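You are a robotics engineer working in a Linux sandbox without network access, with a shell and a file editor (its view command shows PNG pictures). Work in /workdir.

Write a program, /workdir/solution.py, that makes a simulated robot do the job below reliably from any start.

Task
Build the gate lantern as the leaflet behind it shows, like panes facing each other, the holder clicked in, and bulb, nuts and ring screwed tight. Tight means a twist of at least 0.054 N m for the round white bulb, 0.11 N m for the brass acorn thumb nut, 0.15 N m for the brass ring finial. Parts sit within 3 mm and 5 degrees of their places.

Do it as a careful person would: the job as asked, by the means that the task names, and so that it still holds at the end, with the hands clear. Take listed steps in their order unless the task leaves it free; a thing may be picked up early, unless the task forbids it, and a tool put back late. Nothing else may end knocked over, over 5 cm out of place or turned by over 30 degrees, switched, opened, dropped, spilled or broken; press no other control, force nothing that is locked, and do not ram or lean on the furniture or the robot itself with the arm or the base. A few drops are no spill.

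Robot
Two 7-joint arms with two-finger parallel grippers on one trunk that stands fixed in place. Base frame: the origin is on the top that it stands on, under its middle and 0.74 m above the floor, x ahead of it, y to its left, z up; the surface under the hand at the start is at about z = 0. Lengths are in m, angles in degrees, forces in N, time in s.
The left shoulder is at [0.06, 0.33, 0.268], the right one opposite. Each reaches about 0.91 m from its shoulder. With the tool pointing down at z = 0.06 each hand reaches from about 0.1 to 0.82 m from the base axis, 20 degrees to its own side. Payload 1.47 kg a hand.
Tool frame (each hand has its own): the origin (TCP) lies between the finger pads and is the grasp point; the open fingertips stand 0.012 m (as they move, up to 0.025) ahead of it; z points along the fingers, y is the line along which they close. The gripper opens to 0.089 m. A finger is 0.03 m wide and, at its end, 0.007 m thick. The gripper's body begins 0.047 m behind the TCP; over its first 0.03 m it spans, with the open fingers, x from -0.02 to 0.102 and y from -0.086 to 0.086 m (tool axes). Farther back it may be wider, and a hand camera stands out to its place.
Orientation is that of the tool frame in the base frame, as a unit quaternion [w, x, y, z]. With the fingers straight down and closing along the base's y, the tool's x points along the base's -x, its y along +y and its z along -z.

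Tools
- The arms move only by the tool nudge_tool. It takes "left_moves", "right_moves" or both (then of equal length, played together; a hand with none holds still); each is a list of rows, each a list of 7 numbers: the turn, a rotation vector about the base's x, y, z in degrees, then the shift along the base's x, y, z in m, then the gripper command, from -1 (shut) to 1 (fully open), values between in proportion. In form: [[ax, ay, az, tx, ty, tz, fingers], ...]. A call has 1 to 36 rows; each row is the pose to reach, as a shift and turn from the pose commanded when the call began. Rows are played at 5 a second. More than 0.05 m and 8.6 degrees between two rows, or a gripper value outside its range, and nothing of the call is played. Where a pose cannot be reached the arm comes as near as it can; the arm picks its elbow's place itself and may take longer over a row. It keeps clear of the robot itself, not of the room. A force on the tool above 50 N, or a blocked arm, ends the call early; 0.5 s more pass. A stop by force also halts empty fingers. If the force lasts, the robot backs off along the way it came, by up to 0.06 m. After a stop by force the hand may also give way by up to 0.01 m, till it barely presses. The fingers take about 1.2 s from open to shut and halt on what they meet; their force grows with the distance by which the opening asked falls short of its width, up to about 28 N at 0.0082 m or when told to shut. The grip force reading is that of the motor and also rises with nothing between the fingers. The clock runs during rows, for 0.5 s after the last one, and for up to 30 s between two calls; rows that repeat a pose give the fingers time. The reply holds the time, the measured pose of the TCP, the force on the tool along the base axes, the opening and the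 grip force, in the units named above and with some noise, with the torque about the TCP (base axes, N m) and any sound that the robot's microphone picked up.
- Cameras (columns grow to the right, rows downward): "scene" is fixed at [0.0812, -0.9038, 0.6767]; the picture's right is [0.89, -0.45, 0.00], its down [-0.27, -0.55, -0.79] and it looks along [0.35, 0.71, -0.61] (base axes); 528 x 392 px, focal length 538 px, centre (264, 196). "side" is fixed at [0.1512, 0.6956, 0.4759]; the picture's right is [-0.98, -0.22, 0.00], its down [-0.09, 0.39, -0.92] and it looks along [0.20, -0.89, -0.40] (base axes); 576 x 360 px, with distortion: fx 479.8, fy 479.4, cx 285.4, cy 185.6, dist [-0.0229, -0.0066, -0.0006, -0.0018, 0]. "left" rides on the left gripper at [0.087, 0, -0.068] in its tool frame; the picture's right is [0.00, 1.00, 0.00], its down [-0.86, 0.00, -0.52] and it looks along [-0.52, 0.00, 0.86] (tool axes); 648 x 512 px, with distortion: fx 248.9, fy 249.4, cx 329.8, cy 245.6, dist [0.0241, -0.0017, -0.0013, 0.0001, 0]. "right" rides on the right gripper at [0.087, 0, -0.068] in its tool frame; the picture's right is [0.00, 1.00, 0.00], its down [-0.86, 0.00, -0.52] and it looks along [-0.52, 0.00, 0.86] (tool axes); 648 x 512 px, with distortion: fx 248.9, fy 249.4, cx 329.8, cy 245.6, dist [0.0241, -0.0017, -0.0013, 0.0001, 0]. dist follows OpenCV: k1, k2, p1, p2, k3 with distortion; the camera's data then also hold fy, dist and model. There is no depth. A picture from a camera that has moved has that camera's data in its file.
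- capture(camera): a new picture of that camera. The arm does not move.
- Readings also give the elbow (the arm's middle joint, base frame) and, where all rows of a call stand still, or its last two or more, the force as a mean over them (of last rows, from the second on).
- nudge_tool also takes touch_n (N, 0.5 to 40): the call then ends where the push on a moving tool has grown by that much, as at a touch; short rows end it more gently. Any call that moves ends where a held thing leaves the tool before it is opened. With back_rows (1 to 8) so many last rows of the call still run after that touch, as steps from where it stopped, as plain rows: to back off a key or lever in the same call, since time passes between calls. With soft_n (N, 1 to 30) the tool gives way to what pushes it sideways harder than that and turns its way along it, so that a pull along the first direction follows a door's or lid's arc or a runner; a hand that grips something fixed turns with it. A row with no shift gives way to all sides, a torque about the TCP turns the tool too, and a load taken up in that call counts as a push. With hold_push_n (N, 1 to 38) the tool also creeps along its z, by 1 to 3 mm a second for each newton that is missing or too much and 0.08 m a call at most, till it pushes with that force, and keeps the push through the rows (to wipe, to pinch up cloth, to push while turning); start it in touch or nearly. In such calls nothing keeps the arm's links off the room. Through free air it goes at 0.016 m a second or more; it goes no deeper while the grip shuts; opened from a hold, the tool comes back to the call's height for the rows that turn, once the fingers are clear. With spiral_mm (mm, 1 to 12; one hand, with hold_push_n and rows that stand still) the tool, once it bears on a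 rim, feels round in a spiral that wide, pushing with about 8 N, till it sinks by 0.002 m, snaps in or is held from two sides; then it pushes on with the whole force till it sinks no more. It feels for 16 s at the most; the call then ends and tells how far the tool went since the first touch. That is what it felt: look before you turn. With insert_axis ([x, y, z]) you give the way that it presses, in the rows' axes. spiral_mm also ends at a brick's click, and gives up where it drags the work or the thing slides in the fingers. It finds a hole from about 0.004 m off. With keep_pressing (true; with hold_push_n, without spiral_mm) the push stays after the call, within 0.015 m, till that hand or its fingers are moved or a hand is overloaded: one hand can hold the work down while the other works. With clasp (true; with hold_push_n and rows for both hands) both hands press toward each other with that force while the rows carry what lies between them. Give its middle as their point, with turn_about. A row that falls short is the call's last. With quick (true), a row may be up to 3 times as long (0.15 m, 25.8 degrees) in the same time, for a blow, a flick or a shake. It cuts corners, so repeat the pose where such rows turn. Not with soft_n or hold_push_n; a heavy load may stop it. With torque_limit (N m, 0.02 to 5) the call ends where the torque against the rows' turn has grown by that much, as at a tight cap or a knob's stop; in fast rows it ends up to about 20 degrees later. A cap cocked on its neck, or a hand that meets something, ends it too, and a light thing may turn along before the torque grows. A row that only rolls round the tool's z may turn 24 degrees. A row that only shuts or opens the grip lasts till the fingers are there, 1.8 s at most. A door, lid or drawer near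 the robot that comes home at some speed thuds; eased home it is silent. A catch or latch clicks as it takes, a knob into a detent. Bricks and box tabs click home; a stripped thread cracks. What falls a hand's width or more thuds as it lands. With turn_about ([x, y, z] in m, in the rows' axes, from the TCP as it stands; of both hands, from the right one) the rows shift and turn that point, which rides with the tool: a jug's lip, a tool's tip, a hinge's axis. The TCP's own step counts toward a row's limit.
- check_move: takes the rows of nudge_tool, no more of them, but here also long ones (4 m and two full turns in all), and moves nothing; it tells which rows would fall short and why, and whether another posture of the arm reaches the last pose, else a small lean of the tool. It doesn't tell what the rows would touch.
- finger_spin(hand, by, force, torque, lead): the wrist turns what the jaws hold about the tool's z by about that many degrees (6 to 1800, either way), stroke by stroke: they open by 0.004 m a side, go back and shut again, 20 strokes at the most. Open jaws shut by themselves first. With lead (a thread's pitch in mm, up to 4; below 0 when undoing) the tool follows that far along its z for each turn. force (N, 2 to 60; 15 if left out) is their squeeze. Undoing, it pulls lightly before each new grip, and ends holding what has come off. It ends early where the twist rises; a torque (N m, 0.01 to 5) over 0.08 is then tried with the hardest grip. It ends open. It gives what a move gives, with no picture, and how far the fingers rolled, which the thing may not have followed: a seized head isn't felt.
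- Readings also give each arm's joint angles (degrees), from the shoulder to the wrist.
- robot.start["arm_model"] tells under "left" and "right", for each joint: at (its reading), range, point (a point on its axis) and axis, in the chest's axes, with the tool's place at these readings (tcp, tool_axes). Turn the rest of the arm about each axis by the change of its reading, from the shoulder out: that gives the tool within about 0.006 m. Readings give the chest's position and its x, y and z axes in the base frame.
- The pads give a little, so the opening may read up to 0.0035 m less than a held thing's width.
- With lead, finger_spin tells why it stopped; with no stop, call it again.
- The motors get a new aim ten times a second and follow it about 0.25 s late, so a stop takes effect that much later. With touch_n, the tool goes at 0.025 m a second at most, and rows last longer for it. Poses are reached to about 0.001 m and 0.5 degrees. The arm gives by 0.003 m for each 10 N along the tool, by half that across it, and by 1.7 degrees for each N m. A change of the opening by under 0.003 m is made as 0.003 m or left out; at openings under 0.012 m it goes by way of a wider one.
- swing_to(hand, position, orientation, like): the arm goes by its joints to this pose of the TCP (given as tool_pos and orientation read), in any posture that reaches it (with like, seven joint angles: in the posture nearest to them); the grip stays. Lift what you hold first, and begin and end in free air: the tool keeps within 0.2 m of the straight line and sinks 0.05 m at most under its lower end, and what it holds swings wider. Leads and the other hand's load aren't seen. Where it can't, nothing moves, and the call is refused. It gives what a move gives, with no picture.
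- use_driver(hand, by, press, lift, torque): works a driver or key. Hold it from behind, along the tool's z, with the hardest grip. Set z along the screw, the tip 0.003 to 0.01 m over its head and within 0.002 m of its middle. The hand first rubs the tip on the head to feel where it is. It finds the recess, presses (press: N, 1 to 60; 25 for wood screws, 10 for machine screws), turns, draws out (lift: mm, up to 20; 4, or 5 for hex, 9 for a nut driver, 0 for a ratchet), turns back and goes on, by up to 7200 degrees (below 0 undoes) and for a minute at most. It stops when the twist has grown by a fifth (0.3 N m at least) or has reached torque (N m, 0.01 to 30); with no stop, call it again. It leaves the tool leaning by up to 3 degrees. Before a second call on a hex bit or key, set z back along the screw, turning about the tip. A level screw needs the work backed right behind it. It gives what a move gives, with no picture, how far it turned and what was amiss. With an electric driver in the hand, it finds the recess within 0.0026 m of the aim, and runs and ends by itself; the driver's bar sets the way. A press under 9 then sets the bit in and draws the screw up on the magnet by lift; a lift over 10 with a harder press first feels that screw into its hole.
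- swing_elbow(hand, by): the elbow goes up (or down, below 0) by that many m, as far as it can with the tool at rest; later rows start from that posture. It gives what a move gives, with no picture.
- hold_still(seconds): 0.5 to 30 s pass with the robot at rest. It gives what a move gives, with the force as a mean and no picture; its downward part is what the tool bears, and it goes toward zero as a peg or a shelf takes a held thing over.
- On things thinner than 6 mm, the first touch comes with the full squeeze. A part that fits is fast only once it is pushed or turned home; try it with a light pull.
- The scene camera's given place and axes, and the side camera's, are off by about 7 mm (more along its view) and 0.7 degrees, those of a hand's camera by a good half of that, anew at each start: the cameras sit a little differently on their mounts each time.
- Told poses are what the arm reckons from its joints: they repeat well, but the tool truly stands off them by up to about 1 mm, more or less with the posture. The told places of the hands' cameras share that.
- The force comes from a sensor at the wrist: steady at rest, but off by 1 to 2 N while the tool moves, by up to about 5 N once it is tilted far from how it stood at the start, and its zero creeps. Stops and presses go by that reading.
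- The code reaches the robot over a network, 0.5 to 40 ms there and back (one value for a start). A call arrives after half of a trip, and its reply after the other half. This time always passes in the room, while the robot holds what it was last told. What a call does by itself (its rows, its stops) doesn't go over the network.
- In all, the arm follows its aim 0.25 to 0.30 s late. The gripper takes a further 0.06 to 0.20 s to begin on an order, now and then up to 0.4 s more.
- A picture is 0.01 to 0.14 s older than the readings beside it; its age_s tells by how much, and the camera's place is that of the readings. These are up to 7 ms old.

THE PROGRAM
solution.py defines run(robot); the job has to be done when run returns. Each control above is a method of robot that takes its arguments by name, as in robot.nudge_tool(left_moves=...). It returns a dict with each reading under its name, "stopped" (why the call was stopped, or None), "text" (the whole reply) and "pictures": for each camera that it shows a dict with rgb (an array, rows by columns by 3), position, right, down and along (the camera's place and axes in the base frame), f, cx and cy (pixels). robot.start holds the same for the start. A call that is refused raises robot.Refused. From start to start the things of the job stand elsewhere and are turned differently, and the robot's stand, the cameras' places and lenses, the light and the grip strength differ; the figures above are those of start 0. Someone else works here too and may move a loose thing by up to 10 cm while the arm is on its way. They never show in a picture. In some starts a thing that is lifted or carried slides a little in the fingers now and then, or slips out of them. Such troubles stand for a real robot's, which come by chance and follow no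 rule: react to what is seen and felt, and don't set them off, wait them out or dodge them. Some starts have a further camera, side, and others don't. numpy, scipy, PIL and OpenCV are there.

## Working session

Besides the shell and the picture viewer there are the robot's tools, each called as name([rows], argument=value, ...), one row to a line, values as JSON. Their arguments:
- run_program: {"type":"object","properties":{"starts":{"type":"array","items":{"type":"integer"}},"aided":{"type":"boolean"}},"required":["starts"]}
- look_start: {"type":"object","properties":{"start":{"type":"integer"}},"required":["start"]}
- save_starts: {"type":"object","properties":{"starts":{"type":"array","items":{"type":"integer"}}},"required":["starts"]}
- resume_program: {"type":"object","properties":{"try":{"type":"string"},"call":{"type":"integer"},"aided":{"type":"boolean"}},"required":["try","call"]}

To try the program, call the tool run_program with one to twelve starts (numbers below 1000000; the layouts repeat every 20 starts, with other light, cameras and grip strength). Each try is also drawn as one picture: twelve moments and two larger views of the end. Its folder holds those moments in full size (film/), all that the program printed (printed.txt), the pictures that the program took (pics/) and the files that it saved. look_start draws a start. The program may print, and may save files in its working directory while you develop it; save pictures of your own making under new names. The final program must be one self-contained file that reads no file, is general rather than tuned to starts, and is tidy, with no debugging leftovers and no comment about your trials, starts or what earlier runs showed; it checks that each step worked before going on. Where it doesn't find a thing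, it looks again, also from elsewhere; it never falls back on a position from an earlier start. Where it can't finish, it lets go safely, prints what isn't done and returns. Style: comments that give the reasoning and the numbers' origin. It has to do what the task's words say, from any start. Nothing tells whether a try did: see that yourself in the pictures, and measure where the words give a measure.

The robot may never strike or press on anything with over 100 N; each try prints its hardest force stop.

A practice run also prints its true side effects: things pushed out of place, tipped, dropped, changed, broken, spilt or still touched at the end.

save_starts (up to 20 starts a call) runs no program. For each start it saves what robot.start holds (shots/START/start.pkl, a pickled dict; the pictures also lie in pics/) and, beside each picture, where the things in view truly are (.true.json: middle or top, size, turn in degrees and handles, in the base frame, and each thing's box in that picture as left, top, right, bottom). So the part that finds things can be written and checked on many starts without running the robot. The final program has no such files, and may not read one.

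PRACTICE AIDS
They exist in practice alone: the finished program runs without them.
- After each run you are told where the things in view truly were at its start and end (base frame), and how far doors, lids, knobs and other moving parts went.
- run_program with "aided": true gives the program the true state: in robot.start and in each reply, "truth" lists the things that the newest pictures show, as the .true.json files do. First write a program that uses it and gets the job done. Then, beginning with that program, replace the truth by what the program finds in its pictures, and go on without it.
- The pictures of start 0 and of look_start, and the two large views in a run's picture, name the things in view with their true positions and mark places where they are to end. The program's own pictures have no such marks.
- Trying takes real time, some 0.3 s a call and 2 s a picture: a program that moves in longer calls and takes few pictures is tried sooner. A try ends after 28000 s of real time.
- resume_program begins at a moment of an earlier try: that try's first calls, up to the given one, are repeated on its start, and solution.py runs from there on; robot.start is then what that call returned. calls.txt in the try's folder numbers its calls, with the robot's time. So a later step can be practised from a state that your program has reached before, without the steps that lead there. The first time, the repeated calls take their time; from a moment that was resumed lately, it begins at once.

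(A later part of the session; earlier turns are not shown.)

run_program(starts=[21,22,23,27,28,29,32,36,37,39], aided=true)

```text
start 21: the program ran to its end; ended at 1508 s after 687 calls; force stops 0; side effects: none; picture: runs/030_start21/film.png
truly, at the start (base frame, m): silver cone reflector middle [0.285, 0.08, 0.032], turned -90.0 degrees; grooved corner post middle [0.205, 0.155, 0.06], turned -90.0 degrees; amber pane middle [0.205, 0.245, 0.056], turned -90.0 degrees; grooved corner post middle [0.275, 0.155, 0.06], turned -90.0 degrees; opal pane middle [0.275, 0.245, 0.056], turned -90.0 degrees; grooved corner post middle [0.345, 0.155, 0.06], turned -90.0 degrees; amber pane middle [0.345, 0.245, 0.056], turned -90.0 degrees; grooved corner post middle [0.415, 0.155, 0.06], turned -90.0 degrees; opal pane middle [0.415, 0.245, 0.056], turned -90.0 degrees; square top frame middle [0.295, -0.22, 0.031], turned -90.0 degrees; copper lantern roof middle [0.42, -0.22, 0.047], turned -90.0 degrees; black rain disc middle [0.29, -0.345, 0.027], turned -90.0 degrees; ivory lamp holder middle [0.205, 0.07, 0.035], turned -90.0 degrees; round white bulb middle [0.365, 0.075, 0.049], turned -90.0 degrees; brass acorn thumb nut middle [0.195, -0.18, 0.021], turned -90.0 degrees; brass acorn thumb nut middle [0.183, -0.216, 0.021], turned 86.0 degrees
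truly, at the end (base frame, m): silver cone reflector middle [0.302, -0.052, 0.05], turned -150.0 degrees; grooved corner post middle [0.347, -0.006, 0.077], turned 180.0 degrees; amber pane middle [0.302, -0.006, 0.08], turned 0.0 degrees; grooved corner post middle [0.347, -0.099, 0.077], turned -179.0 degrees; opal pane middle [0.348, -0.053, 0.08], turned -90.0 degrees; grooved corner post middle [0.256, -0.098, 0.077], turned 177.0 degrees; amber pane middle [0.302, -0.099, 0.08], turned -1.0 degrees; grooved corner post middle [0.256, -0.007, 0.077], turned -178.0 degrees; opal pane middle [0.257, -0.052, 0.08], turned -90.0 degrees; square top frame middle [0.302, -0.053, 0.128], turned -90.0 degrees; copper lantern roof middle [0.42, -0.219, 0.047], turned -90.0 degrees; black rain disc middle [0.29, -0.344, 0.027], turned -90.0 degrees; ivory lamp holder middle [0.302, -0.053, 0.053], turned -79.0 degrees; round white bulb middle [0.302, -0.052, 0.094], turned 49.0 degrees; brass acorn thumb nut middle [0.256, -0.099, 0.14], turned -73.0 degrees; brass acorn thumb nut middle [0.348, -0.099, 0.14], turned 148.0 degrees
Trouble-DROP amber pane tool [0.205 0.245 0.135] foot z 0.042
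Trouble: the amber pane slipped out of the fingers.
Trouble: the fingers did not close on the nut.
Trouble: there is no way to take hold of the nut.
Trouble: no nut is in sight.
Trouble: the nut is not where it was.
Trouble: no nut is in sight.
Trouble: no nut is in sight.
Trouble: no nut is in sight.
Trouble: the fingers did not close on the nut.
GIVE UP seven attempts at one step failed

start 22: the program ran to its end; ended at 1307 s after 630 calls; force stops 0; side effects: none; picture: runs/030_start22/film.png
truly, at the start (base frame, m): silver cone reflector middle [0.285, -0.02, 0.032], turned -90.0 degrees; grooved corner post middle [0.205, 0.055, 0.06], turned -90.0 degrees; amber pane middle [0.205, 0.145, 0.056], turned -90.0 degrees; grooved corner post middle [0.275, 0.055, 0.06], turned -90.0 degrees; opal pane middle [0.275, 0.145, 0.056], turned -90.0 degrees; grooved corner post middle [0.345, 0.055, 0.06], turned -90.0 degrees; amber pane middle [0.345, 0.145, 0.056], turned -90.0 degrees; grooved corner post middle [0.415, 0.055, 0.06], turned -90.0 degrees; opal pane middle [0.415, 0.145, 0.056], turned -90.0 degrees; square top frame middle [0.295, -0.32, 0.031], turned -90.0 degrees; copper lantern roof middle [0.42, -0.32, 0.047], turned -90.0 degrees; black rain disc middle [0.29, -0.445, 0.027], turned -90.0 degrees; ivory lamp holder middle [0.205, -0.03, 0.035], turned -90.0 degrees; round white bulb middle [0.365, -0.025, 0.049], turned -90.0 degrees; brass acorn thumb nut middle [0.195, -0.28, 0.021], turned -90.0 degrees; brass acorn thumb nut middle [0.195, -0.335, 0.021], turned -90.0 degrees
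truly, at the end (base frame, m): silver cone reflector middle [0.303, -0.155, 0.05], turned -90.0 degrees; grooved corner post middle [0.349, -0.108, 0.077], turned -91.0 degrees; amber pane middle [0.303, -0.108, 0.08], turned 1.0 degrees; grooved corner post middle [0.349, -0.2, 0.077], turned -89.0 degrees; opal pane middle [0.348, -0.155, 0.08], turned -90.0 degrees; grooved corner post middle [0.257, -0.201, 0.078], turned -90.0 degrees; amber pane middle [0.303, -0.2, 0.08], turned 0.0 degrees; grooved corner post middle [0.256, -0.109, 0.078], turned -180.0 degrees; opal pane middle [0.257, -0.154, 0.08], turned -90.0 degrees; square top frame middle [0.304, -0.154, 0.128], turned -90.0 degrees; copper lantern roof middle [0.421, -0.32, 0.047], turned -90.0 degrees; black rain disc middle [0.291, -0.445, 0.027], turned -90.0 degrees; ivory lamp holder middle [0.303, -0.155, 0.053], turned -93.0 degrees; round white bulb middle [0.303, -0.154, 0.094], turned 74.0 degrees; brass acorn thumb nut middle [0.278, -0.235, 0.021], turned -92.0 degrees; brass acorn thumb nut middle [0.349, -0.201, 0.14], turned -9.0 degrees
Trouble: the fingers did not close on the nut.
Trouble: the fingers did not close on the nut.
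Trouble: no nut is in sight.
Trouble: no nut is in sight.
Trouble: no nut is in sight.
Trouble: no nut is in sight.
Trouble: no nut is in sight.
Trouble: no nut is in sight.
Trouble: no nut is in sight.
GIVE UP seven attempts at one step failed

start 23: the program ran to its end; ended at 1160 s after 524 calls; force stops 0; side effects: none; picture: runs/030_start23/film.png
truly, at the start (base frame, m): silver cone reflector middle [0.487, -0.117, 0.032], turned 151.0 degrees; grooved corner post middle [0.255, 0.055, 0.06], turned -90.0 degrees; amber pane middle [0.255, 0.145, 0.056], turned -90.0 degrees; grooved corner post middle [0.325, 0.055, 0.06], turned -90.0 degrees; opal pane middle [0.325, 0.145, 0.056], turned -90.0 degrees; grooved corner post middle [0.395, 0.055, 0.06], turned -90.0 degrees; amber pane middle [0.395, 0.145, 0.056], turned -90.0 degrees; grooved corner post middle [0.465, 0.055, 0.06], turned -90.0 degrees; opal pane middle [0.465, 0.145, 0.056], turned -90.0 degrees; square top frame middle [0.345, -0.32, 0.031], turned -90.0 degrees; copper lantern roof middle [0.47, -0.32, 0.047], turned -90.0 degrees; black rain disc middle [0.34, -0.445, 0.027], turned -90.0 degrees; ivory lamp holder middle [0.255, -0.03, 0.035], turned -90.0 degrees; round white bulb middle [0.415, -0.025, 0.049], turned -90.0 degrees; brass acorn thumb nut middle [0.237, -0.26, 0.021], turned -147.0 degrees; brass acorn thumb nut middle [0.245, -0.335, 0.021], turned -90.0 degrees
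truly, at the end (base frame, m): silver cone reflector middle [0.351, -0.154, 0.05], turned 46.0 degrees; grooved corner post middle [0.397, -0.11, 0.077], turned -90.0 degrees; amber pane middle [0.351, -0.11, 0.08], turned 0.0 degrees; grooved corner post middle [0.397, -0.201, 0.077], turned -90.0 degrees; opal pane middle [0.398, -0.155, 0.08], turned -90.0 degrees; grooved corner post middle [0.305, -0.201, 0.077], turned -90.0 degrees; amber pane middle [0.351, -0.202, 0.08], turned 0.0 degrees; grooved corner post middle [0.305, -0.109, 0.077], turned 179.0 degrees; opal pane middle [0.305, -0.155, 0.08], turned -90.0 degrees; square top frame middle [0.352, -0.155, 0.128], turned -90.0 degrees; copper lantern roof middle [0.352, -0.155, 0.159], turned -1.0 degrees; black rain disc middle [0.353, -0.155, 0.182], turned -61.0 degrees; ivory lamp holder middle [0.351, -0.155, 0.053], turned -94.0 degrees; round white bulb middle [0.351, -0.155, 0.094], turned 74.0 degrees; brass acorn thumb nut middle [0.397, -0.201, 0.14], turned -31.0 degrees; brass acorn thumb nut middle [0.305, -0.201, 0.14], turned 72.0 degrees
The lantern is built.

start 27: the program ran to its end; ended at 1602 s after 736 calls; force stops 0; side effects: none; picture: runs/030_start27/film.png
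truly, at the start (base frame, m): silver cone reflector middle [0.335, 0.18, 0.032], turned -90.0 degrees; grooved corner post middle [0.255, 0.255, 0.06], turned -90.0 degrees; amber pane middle [0.255, 0.345, 0.056], turned -90.0 degrees; grooved corner post middle [0.325, 0.255, 0.06], turned -90.0 degrees; opal pane middle [0.325, 0.345, 0.056], turned -90.0 degrees; grooved corner post middle [0.395, 0.255, 0.06], turned -90.0 degrees; amber pane middle [0.395, 0.345, 0.056], turned -90.0 degrees; grooved corner post middle [0.465, 0.255, 0.06], turned -90.0 degrees; opal pane middle [0.465, 0.345, 0.056], turned -90.0 degrees; square top frame middle [0.345, -0.12, 0.031], turned -90.0 degrees; copper lantern roof middle [0.47, -0.12, 0.047], turned -90.0 degrees; black rain disc middle [0.34, -0.245, 0.027], turned -90.0 degrees; ivory lamp holder middle [0.255, 0.17, 0.035], turned -90.0 degrees; round white bulb middle [0.44, 0.155, 0.028], turned 26.0 degrees; brass acorn thumb nut middle [0.245, -0.08, 0.021], turned -90.0 degrees; brass acorn thumb nut middle [0.245, -0.135, 0.021], turned -90.0 degrees
truly, at the end (base frame, m): silver cone reflector middle [0.349, 0.045, 0.05], turned -76.0 degrees; grooved corner post middle [0.395, 0.091, 0.077], turned -90.0 degrees; amber pane middle [0.35, 0.091, 0.08], turned 180.0 degrees; grooved corner post middle [0.396, -0.002, 0.077], turned -91.0 degrees; opal pane middle [0.396, 0.045, 0.08], turned 90.0 degrees; grooved corner post middle [0.303, -0.002, 0.077], turned -180.0 degrees; amber pane middle [0.35, -0.001, 0.08], turned -180.0 degrees; grooved corner post middle [0.303, 0.09, 0.077], turned -91.0 degrees; opal pane middle [0.303, 0.044, 0.08], turned 90.0 degrees; square top frame middle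 [0.35, 0.045, 0.128], turned -90.0 degrees; copper lantern roof middle [0.35, 0.045, 0.159], turned -1.0 degrees; black rain disc middle [0.35, 0.046, 0.182], turned -62.0 degrees; ivory lamp holder middle [0.35, 0.045, 0.053], turned -47.0 degrees; round white bulb middle [0.35, 0.045, 0.094], turned -145.0 degrees; brass acorn thumb nut middle [0.396, -0.001, 0.14], turned -12.0 degrees; brass acorn thumb nut middle [0.304, -0.001, 0.14], turned 44.0 degrees
Trouble: the lamp holder is not where it was.
Trouble: the fingers did not get round the nut.
Trouble: the fingers did not get round the nut.
Trouble: the fingers did not get round the nut.
Trouble: the fingers did not get round the nut.
The lantern is built.

start 28: the program ran to its end; ended at 993 s after 497 calls; force stops 0; side effects: la nut3 on the floor; picture: runs/030_start28/film.png
truly, at the start (base frame, m): silver cone reflector middle [0.441, 0.152, 0.032], turned -13.0 degrees; grooved corner post middle [0.205, 0.255, 0.06], turned -90.0 degrees; amber pane middle [0.205, 0.345, 0.056], turned -90.0 degrees; grooved corner post middle [0.275, 0.255, 0.06], turned -90.0 degrees; opal pane middle [0.275, 0.345, 0.056], turned -90.0 degrees; grooved corner post middle [0.345, 0.255, 0.06], turned -90.0 degrees; amber pane middle [0.345, 0.345, 0.056], turned -90.0 degrees; grooved corner post middle [0.415, 0.255, 0.06], turned -90.0 degrees; opal pane middle [0.415, 0.345, 0.056], turned -90.0 degrees; square top frame middle [0.295, -0.12, 0.031], turned -90.0 degrees; copper lantern roof middle [0.42, -0.12, 0.047], turned -90.0 degrees; black rain disc middle [0.29, -0.245, 0.027], turned -90.0 degrees; ivory lamp holder middle [0.205, 0.17, 0.035], turned -90.0 degrees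; round white bulb middle [0.365, 0.175, 0.049], turned -90.0 degrees; brass acorn thumb nut middle [0.195, -0.08, 0.021], turned -90.0 degrees; brass acorn thumb nut middle [0.195, -0.135, 0.021], turned -90.0 degrees
truly, at the end (base frame, m): silver cone reflector middle [0.326, -0.023, 0.06], turned -138.0 degrees; grooved corner post middle [0.381, -0.051, 0.092], turned -160.0 degrees; amber pane middle [0.37, -0.007, 0.088], turned -77.0 degrees; grooved corner post middle [0.291, -0.073, 0.095], turned 106.0 degrees; opal pane middle [0.336, -0.062, 0.096], turned 13.0 degrees; grooved corner post middle [0.27, 0.016, 0.083], turned 102.0 degrees; amber pane middle [0.281, -0.028, 0.091], turned 104.0 degrees; grooved corner post middle [0.36, 0.036, 0.08], turned 101.0 degrees; opal pane middle [0.316, 0.027, 0.084], turned 13.0 degrees; square top frame middle [0.327, -0.012, 0.138], turned -166.0 degrees; copper lantern roof middle [0.422, -0.128, 0.047], turned -85.0 degrees; black rain disc middle [0.29, -0.245, 0.027], turned -90.0 degrees; ivory lamp holder middle [0.326, -0.022, 0.063], turned 117.0 degrees; round white bulb middle [0.326, -0.017, 0.104], turned -20.0 degrees; brass acorn thumb nut middle [0.291, -0.065, 0.157], turned 14.0 degrees; brass acorn thumb nut middle [0.195, -0.135, 0.021], turned -90.0 degrees
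Trouble: the fingers did not close on the nut.
Trouble: the base is not in sight.
Trouble: the base is not in sight.
Trouble: the base is not in sight.
Trouble: the base is not in sight.
Trouble: the base is not in sight.
Trouble: the base is not in sight.
GIVE UP seven attempts at one step failed

start 29: the program ran to its end; ended at 1148 s after 519 calls; force stops 0; side effects: none; picture: runs/030_start29/film.png
truly, at the start (base frame, m): silver cone reflector middle [0.347, 0.06, 0.032], turned -76.0 degrees; grooved corner post middle [0.255, 0.155, 0.06], turned -90.0 degrees; amber pane middle [0.255, 0.245, 0.056], turned -90.0 degrees; grooved corner post middle [0.325, 0.155, 0.06], turned -90.0 degrees; opal pane middle [0.325, 0.245, 0.056], turned -90.0 degrees; grooved corner post middle [0.395, 0.155, 0.06], turned -90.0 degrees; amber pane middle [0.395, 0.245, 0.056], turned -90.0 degrees; grooved corner post middle [0.465, 0.155, 0.06], turned -90.0 degrees; opal pane middle [0.465, 0.245, 0.056], turned -90.0 degrees; square top frame middle [0.345, -0.22, 0.031], turned -90.0 degrees; copper lantern roof middle [0.47, -0.22, 0.047], turned -90.0 degrees; black rain disc middle [0.34, -0.345, 0.027], turned -90.0 degrees; ivory lamp holder middle [0.255, 0.07, 0.035], turned -90.0 degrees; round white bulb middle [0.415, 0.075, 0.049], turned -90.0 degrees; brass acorn thumb nut middle [0.245, -0.18, 0.021], turned -90.0 degrees; brass acorn thumb nut middle [0.245, -0.235, 0.021], turned -90.0 degrees
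truly, at the end (base frame, m): silver cone reflector middle [0.351, -0.055, 0.05], turned -75.0 degrees; grooved corner post middle [0.397, -0.009, 0.077], turned -179.0 degrees; amber pane middle [0.35, -0.009, 0.08], turned 1.0 degrees; grooved corner post middle [0.398, -0.101, 0.077], turned -90.0 degrees; opal pane middle [0.398, -0.055, 0.08], turned -89.0 degrees; grooved corner post middle [0.306, -0.101, 0.077], turned 179.0 degrees; amber pane middle [0.352, -0.102, 0.08], turned 0.0 degrees; grooved corner post middle [0.305, -0.009, 0.077], turned 179.0 degrees; opal pane middle [0.305, -0.056, 0.08], turned -89.0 degrees; square top frame middle [0.352, -0.055, 0.128], turned 0.0 degrees; copper lantern roof middle [0.352, -0.055, 0.159], turned -91.0 degrees; black rain disc middle [0.352, -0.055, 0.182], turned -60.0 degrees; ivory lamp holder middle [0.351, -0.055, 0.053], turned -87.0 degrees; round white bulb middle [0.351, -0.055, 0.094], turned 57.0 degrees; brass acorn thumb nut middle [0.397, -0.009, 0.14], turned 55.0 degrees; brass acorn thumb nut middle [0.397, -0.101, 0.14], turned 26.0 degrees
Trouble-SLIDE lamp holder [-0.4 -1.  11.3] tilt 2 foot z 0.057
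The lantern is built.

start 32: the program ran to its end; ended at 2399 s after 1365 calls; force stops 0; side effects: none; picture: runs/030_start32/film.png
truly, at the start (base frame, m): silver cone reflector middle [0.423, -0.066, 0.032], turned -79.0 degrees; grooved corner post middle [0.205, 0.105, 0.06], turned -90.0 degrees; amber pane middle [0.205, 0.195, 0.056], turned -90.0 degrees; grooved corner post middle [0.275, 0.105, 0.06], turned -90.0 degrees; opal pane middle [0.275, 0.195, 0.056], turned -90.0 degrees; grooved corner post middle [0.345, 0.105, 0.06], turned -90.0 degrees; amber pane middle [0.345, 0.195, 0.056], turned -90.0 degrees; grooved corner post middle [0.415, 0.105, 0.06], turned -90.0 degrees; opal pane middle [0.415, 0.195, 0.056], turned -90.0 degrees; square top frame middle [0.295, -0.27, 0.031], turned -90.0 degrees; copper lantern roof middle [0.42, -0.27, 0.047], turned -90.0 degrees; black rain disc middle [0.29, -0.395, 0.027], turned -90.0 degrees; ivory lamp holder middle [0.222, 0.026, 0.025], turned 175.0 degrees; round white bulb middle [0.365, 0.025, 0.049], turned -90.0 degrees; brass acorn thumb nut middle [0.195, -0.23, 0.021], turned -90.0 degrees; brass acorn thumb nut middle [0.195, -0.285, 0.021], turned -90.0 degrees
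truly, at the end (base frame, m): silver cone reflector middle [0.3, -0.105, 0.05], turned -94.0 degrees; grooved corner post middle [0.205, 0.105, 0.06], turned -90.0 degrees; amber pane middle [0.205, 0.195, 0.056], turned -90.0 degrees; grooved corner post middle [0.275, 0.105, 0.06], turned -90.0 degrees; opal pane middle [0.275, 0.195, 0.056], turned -90.0 degrees; grooved corner post middle [0.345, 0.105, 0.06], turned -90.0 degrees; amber pane middle [0.345, 0.195, 0.056], turned -90.0 degrees; grooved corner post middle [0.415, 0.105, 0.06], turned -90.0 degrees; opal pane middle [0.415, 0.195, 0.056], turned -90.0 degrees; square top frame middle [0.295, -0.27, 0.031], turned -90.0 degrees; copper lantern roof middle [0.42, -0.27, 0.047], turned -90.0 degrees; black rain disc middle [0.29, -0.395, 0.027], turned -90.0 degrees; ivory lamp holder middle [0.3, -0.104, 0.053], turned -179.0 degrees; round white bulb middle [0.365, 0.024, 0.049], turned -74.0 degrees; brass acorn thumb nut middle [0.195, -0.23, 0.021], turned -90.0 degrees; brass acorn thumb nut middle [0.195, -0.285, 0.021], turned -90.0 degrees
Trouble: the lamp holder is not where it was.
Trouble-SLIDE lamp holder [-0.3  0.  -3.7] tilt 180 foot z 0.025
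Trouble-SLIDE lamp holder [ 0.4  0.1 -4.2] tilt 180 foot z 0.021
Trouble: the lamp holder does not click.
Trouble: the bulb finds no way in.
Trouble: the bulb finds no way in.
Trouble: the bulb finds no way in.
Trouble: the bulb finds no way in.
Trouble-SLIDE bulb [-0.2 -0.6  4.1] tilt 1 foot z 0.087
Trouble: the bulb finds no way in.
Trouble: the bulb finds no way in.
Trouble: the bulb finds no way in.
GIVE UP seven attempts at one step failed

start 36: the program ran to its end; ended at 1526 s after 713 calls; force stops 0; side effects: none; picture: runs/030_start36/film.png
truly, at the start (base frame, m): silver cone reflector middle [0.335, 0.08, 0.032], turned -90.0 degrees; grooved corner post middle [0.255, 0.155, 0.06], turned -90.0 degrees; amber pane middle [0.255, 0.245, 0.056], turned -90.0 degrees; grooved corner post middle [0.325, 0.155, 0.06], turned -90.0 degrees; opal pane middle [0.325, 0.245, 0.056], turned -90.0 degrees; grooved corner post middle [0.395, 0.155, 0.06], turned -90.0 degrees; amber pane middle [0.395, 0.245, 0.056], turned -90.0 degrees; grooved corner post middle [0.465, 0.155, 0.06], turned -90.0 degrees; opal pane middle [0.465, 0.245, 0.056], turned -90.0 degrees; square top frame middle [0.345, -0.22, 0.031], turned -90.0 degrees; copper lantern roof middle [0.474, -0.25, 0.047], turned 95.0 degrees; black rain disc middle [0.34, -0.345, 0.027], turned -90.0 degrees; ivory lamp holder middle [0.266, 0.075, 0.025], turned 86.0 degrees; round white bulb middle [0.415, 0.075, 0.049], turned -90.0 degrees; brass acorn thumb nut middle [0.245, -0.18, 0.021], turned -90.0 degrees; brass acorn thumb nut middle [0.245, -0.235, 0.021], turned -90.0 degrees
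truly, at the end (base frame, m): silver cone reflector middle [0.35, -0.056, 0.05], turned -150.0 degrees; grooved corner post middle [0.395, -0.01, 0.077], turned -180.0 degrees; amber pane middle [0.349, -0.011, 0.08], turned 1.0 degrees; grooved corner post middle [0.396, -0.102, 0.077], turned -88.0 degrees; opal pane middle [0.395, -0.056, 0.08], turned -89.0 degrees; grooved corner post middle [0.304, -0.103, 0.077], turned -180.0 degrees; amber pane middle [0.351, -0.103, 0.08], turned 0.0 degrees; grooved corner post middle [0.304, -0.01, 0.077], turned 179.0 degrees; opal pane middle [0.304, -0.057, 0.08], turned -89.0 degrees; square top frame middle [0.35, -0.055, 0.128], turned -90.0 degrees; copper lantern roof middle [0.35, -0.055, 0.159], turned 89.0 degrees; black rain disc middle [0.35, -0.056, 0.182], turned -61.0 degrees; ivory lamp holder middle [0.35, -0.056, 0.053], turned 88.0 degrees; round white bulb middle [0.35, -0.056, 0.094], turned 52.0 degrees; brass acorn thumb nut middle [0.304, -0.102, 0.14], turned 99.0 degrees; brass acorn thumb nut middle [0.396, -0.102, 0.14], turned 40.0 degrees
Trouble: the lamp holder is not where it was.
Trouble-SLIDE amber pane [-1.4 -2.   6.8] tilt 0 foot z 0.15
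Trouble: the amber pane finds no way in.
The lantern is built.

start 37: the program ran to its end; ended at 1427 s after 682 calls; force stops 0; side effects: none; picture: runs/030_start37/film.png
truly, at the start (base frame, m): silver cone reflector middle [0.285, -0.02, 0.032], turned -90.0 degrees; grooved corner post middle [0.205, 0.055, 0.06], turned -90.0 degrees; amber pane middle [0.205, 0.145, 0.056], turned -90.0 degrees; grooved corner post middle [0.275, 0.055, 0.06], turned -90.0 degrees; opal pane middle [0.275, 0.145, 0.056], turned -90.0 degrees; grooved corner post middle [0.345, 0.055, 0.06], turned -90.0 degrees; amber pane middle [0.345, 0.145, 0.056], turned -90.0 degrees; grooved corner post middle [0.415, 0.055, 0.06], turned -90.0 degrees; opal pane middle [0.415, 0.145, 0.056], turned -90.0 degrees; square top frame middle [0.295, -0.32, 0.031], turned -90.0 degrees; copper lantern roof middle [0.42, -0.32, 0.047], turned -90.0 degrees; black rain disc middle [0.29, -0.445, 0.027], turned -90.0 degrees; ivory lamp holder middle [0.221, -0.05, 0.025], turned 169.0 degrees; round white bulb middle [0.365, -0.025, 0.049], turned -90.0 degrees; brass acorn thumb nut middle [0.195, -0.28, 0.021], turned -90.0 degrees; brass acorn thumb nut middle [0.195, -0.335, 0.021], turned -90.0 degrees
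truly, at the end (base frame, m): silver cone reflector middle [0.304, -0.154, 0.05], turned -30.0 degrees; grooved corner post middle [0.351, -0.108, 0.077], turned -90.0 degrees; amber pane middle [0.305, -0.108, 0.08], turned 0.0 degrees; grooved corner post middle [0.349, -0.2, 0.077], turned -90.0 degrees; opal pane middle [0.257, -0.154, 0.08], turned -91.0 degrees; grooved corner post middle [0.257, -0.2, 0.077], turned 180.0 degrees; amber pane middle [0.302, -0.201, 0.08], turned 0.0 degrees; grooved corner post middle [0.258, -0.108, 0.077], turned 179.0 degrees; opal pane middle [0.35, -0.153, 0.08], turned -90.0 degrees; square top frame middle [0.305, -0.154, 0.128], turned -90.0 degrees; copper lantern roof middle [0.421, -0.32, 0.047], turned -90.0 degrees; black rain disc middle [0.291, -0.445, 0.027], turned -90.0 degrees; ivory lamp holder middle [0.304, -0.154, 0.053], turned 86.0 degrees; round white bulb middle [0.304, -0.154, 0.095], turned 73.0 degrees; brass acorn thumb nut middle [0.35, -0.109, 0.14], turned 49.0 degrees; brass acorn thumb nut middle [0.35, -0.201, 0.14], turned 0.0 degrees
Trouble-DROP post tool [0.205 0.054 0.139] foot z 0.042
Trouble: the post slipped out of the fingers.
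Trouble: the nut is not where it was.
Trouble: there is no way to take hold of the nut.
Trouble: there is no way to take hold of the nut.
Trouble: there is no way to take hold of the nut.
Trouble: there is no way to take hold of the nut.
Trouble: there is no way to take hold of the nut.
Trouble: there is no way to take hold of the nut.
Trouble: there is no way to take hold of the nut.
GIVE UP seven attempts at one step failed

start 39: the program ran to its end; ended at 2255 s after 1320 calls; force stops 0; side effects: none; picture: runs/030_start39/film.png
truly, at the start (base frame, m): silver cone reflector middle [0.471, -0.073, 0.032], turned -167.0 degrees; grooved corner post middle [0.255, 0.155, 0.06], turned -90.0 degrees; amber pane middle [0.255, 0.245, 0.056], turned -90.0 degrees; grooved corner post middle [0.325, 0.155, 0.06], turned -90.0 degrees; opal pane middle [0.325, 0.245, 0.056], turned -90.0 degrees; grooved corner post middle [0.395, 0.155, 0.06], turned -90.0 degrees; amber pane middle [0.395, 0.245, 0.056], turned -90.0 degrees; grooved corner post middle [0.465, 0.155, 0.06], turned -90.0 degrees; opal pane middle [0.465, 0.245, 0.056], turned -90.0 degrees; square top frame middle [0.345, -0.22, 0.031], turned -90.0 degrees; copper lantern roof middle [0.47, -0.22, 0.047], turned -90.0 degrees; black rain disc middle [0.34, -0.345, 0.027], turned -90.0 degrees; ivory lamp holder middle [0.265, 0.079, 0.025], turned -159.0 degrees; round white bulb middle [0.415, 0.075, 0.049], turned -90.0 degrees; brass acorn thumb nut middle [0.245, -0.18, 0.021], turned -90.0 degrees; brass acorn thumb nut middle [0.245, -0.235, 0.021], turned -90.0 degrees
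truly, at the end (base frame, m): silver cone reflector middle [0.35, -0.054, 0.05], turned -179.0 degrees; grooved corner post middle [0.255, 0.155, 0.06], turned -90.0 degrees; amber pane middle [0.255, 0.245, 0.056], turned -90.0 degrees; grooved corner post middle [0.325, 0.155, 0.06], turned -90.0 degrees; opal pane middle [0.325, 0.245, 0.056], turned -90.0 degrees; grooved corner post middle [0.395, 0.155, 0.06], turned -90.0 degrees; amber pane middle [0.395, 0.245, 0.056], turned -90.0 degrees; grooved corner post middle [0.465, 0.155, 0.06], turned -90.0 degrees; opal pane middle [0.465, 0.245, 0.056], turned -90.0 degrees; square top frame middle [0.345, -0.22, 0.031], turned -90.0 degrees; copper lantern roof middle [0.47, -0.22, 0.047], turned -90.0 degrees; black rain disc middle [0.34, -0.345, 0.027], turned -90.0 degrees; ivory lamp holder middle [0.35, -0.054, 0.053], turned 107.0 degrees; round white bulb middle [0.415, 0.075, 0.049], turned -89.0 degrees; brass acorn thumb nut middle [0.245, -0.18, 0.021], turned -90.0 degrees; brass acorn thumb nut middle [0.245, -0.235, 0.021], turned -90.0 degrees
Trouble-SLIDE lamp holder [-1.1  0.9 -2.6] tilt 178 foot z 0.026
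Trouble-SLIDE lamp holder [ 0.2  0.1 -2.3] tilt 180 foot z 0.019
Trouble: the lamp holder does not click.
Trouble: the bulb finds no way in.
Trouble: the bulb finds no way in.
Trouble: the bulb finds no way in.
Trouble: the bulb finds no way in.
Trouble-SLIDE bulb [ 0.1 -0.1  2.9] tilt 1 foot z 0.074
Trouble: the bulb finds no way in.
Trouble-SLIDE bulb [-1.4  2.4  4.5] tilt 1 foot z 0.047
Trouble: the bulb finds no way in.
Trouble: the bulb finds no way in.
GIVE UP seven attempts at one step failed
```

```bash
cd /workdir; ls; ls runs | tail -30; wc -l src/*.py; pkill -f "sleep 20"; ps aux --sort=-%mem | head -5
```

```text
dev
pics
runs
shots
solution.py
src
start0
v
024_start9
025_start9
026_start9
027_start0
027_start10
027_start16
027_start6
028_start16
029_start21
029_start22
029_start23
029_start24
029_start25
029_start27
029_start28
029_start29
029_start31
029_start32
029_start37
029_start39
030_start21
030_start22
030_start23
030_start27
030_start28
030_start29
030_start32
030_start36
030_start37
030_start39
  152 src/10_geometry.py
   50 src/20_gripper.py
  206 src/30_vision.py
  122 src/35_parts.py
  143 src/40_finding.py
   98 src/45_grips.py
  136 src/50_hand.py
  164 src/60_site.py
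  534 src/70_builder.py
 1605 total
USER       PID %CPU %MEM    VSZ   RSS TTY      STAT START   TIME COMMAND
root         1  0.4  0.3  66164 13816 ?        S<Ll Dec24   2:05 /process_api --firecracker-init --addr 0.0.0.0:2024 --max-ws-buffer-size 32768 --block-local-connections --log-vsock-port 5002 --control-vsock-port 5001 --listen-vsock-port 2024 --tcp-readiness-only --auth-required
agent    31087  0.0  0.1   7112  4232 ?        R    02:20   0:00 ps aux --sort=-%mem
agent      443  0.0  0.0   6064  3488 ?        Ss   Dec24   0:00 bash /dev/fd/3
```

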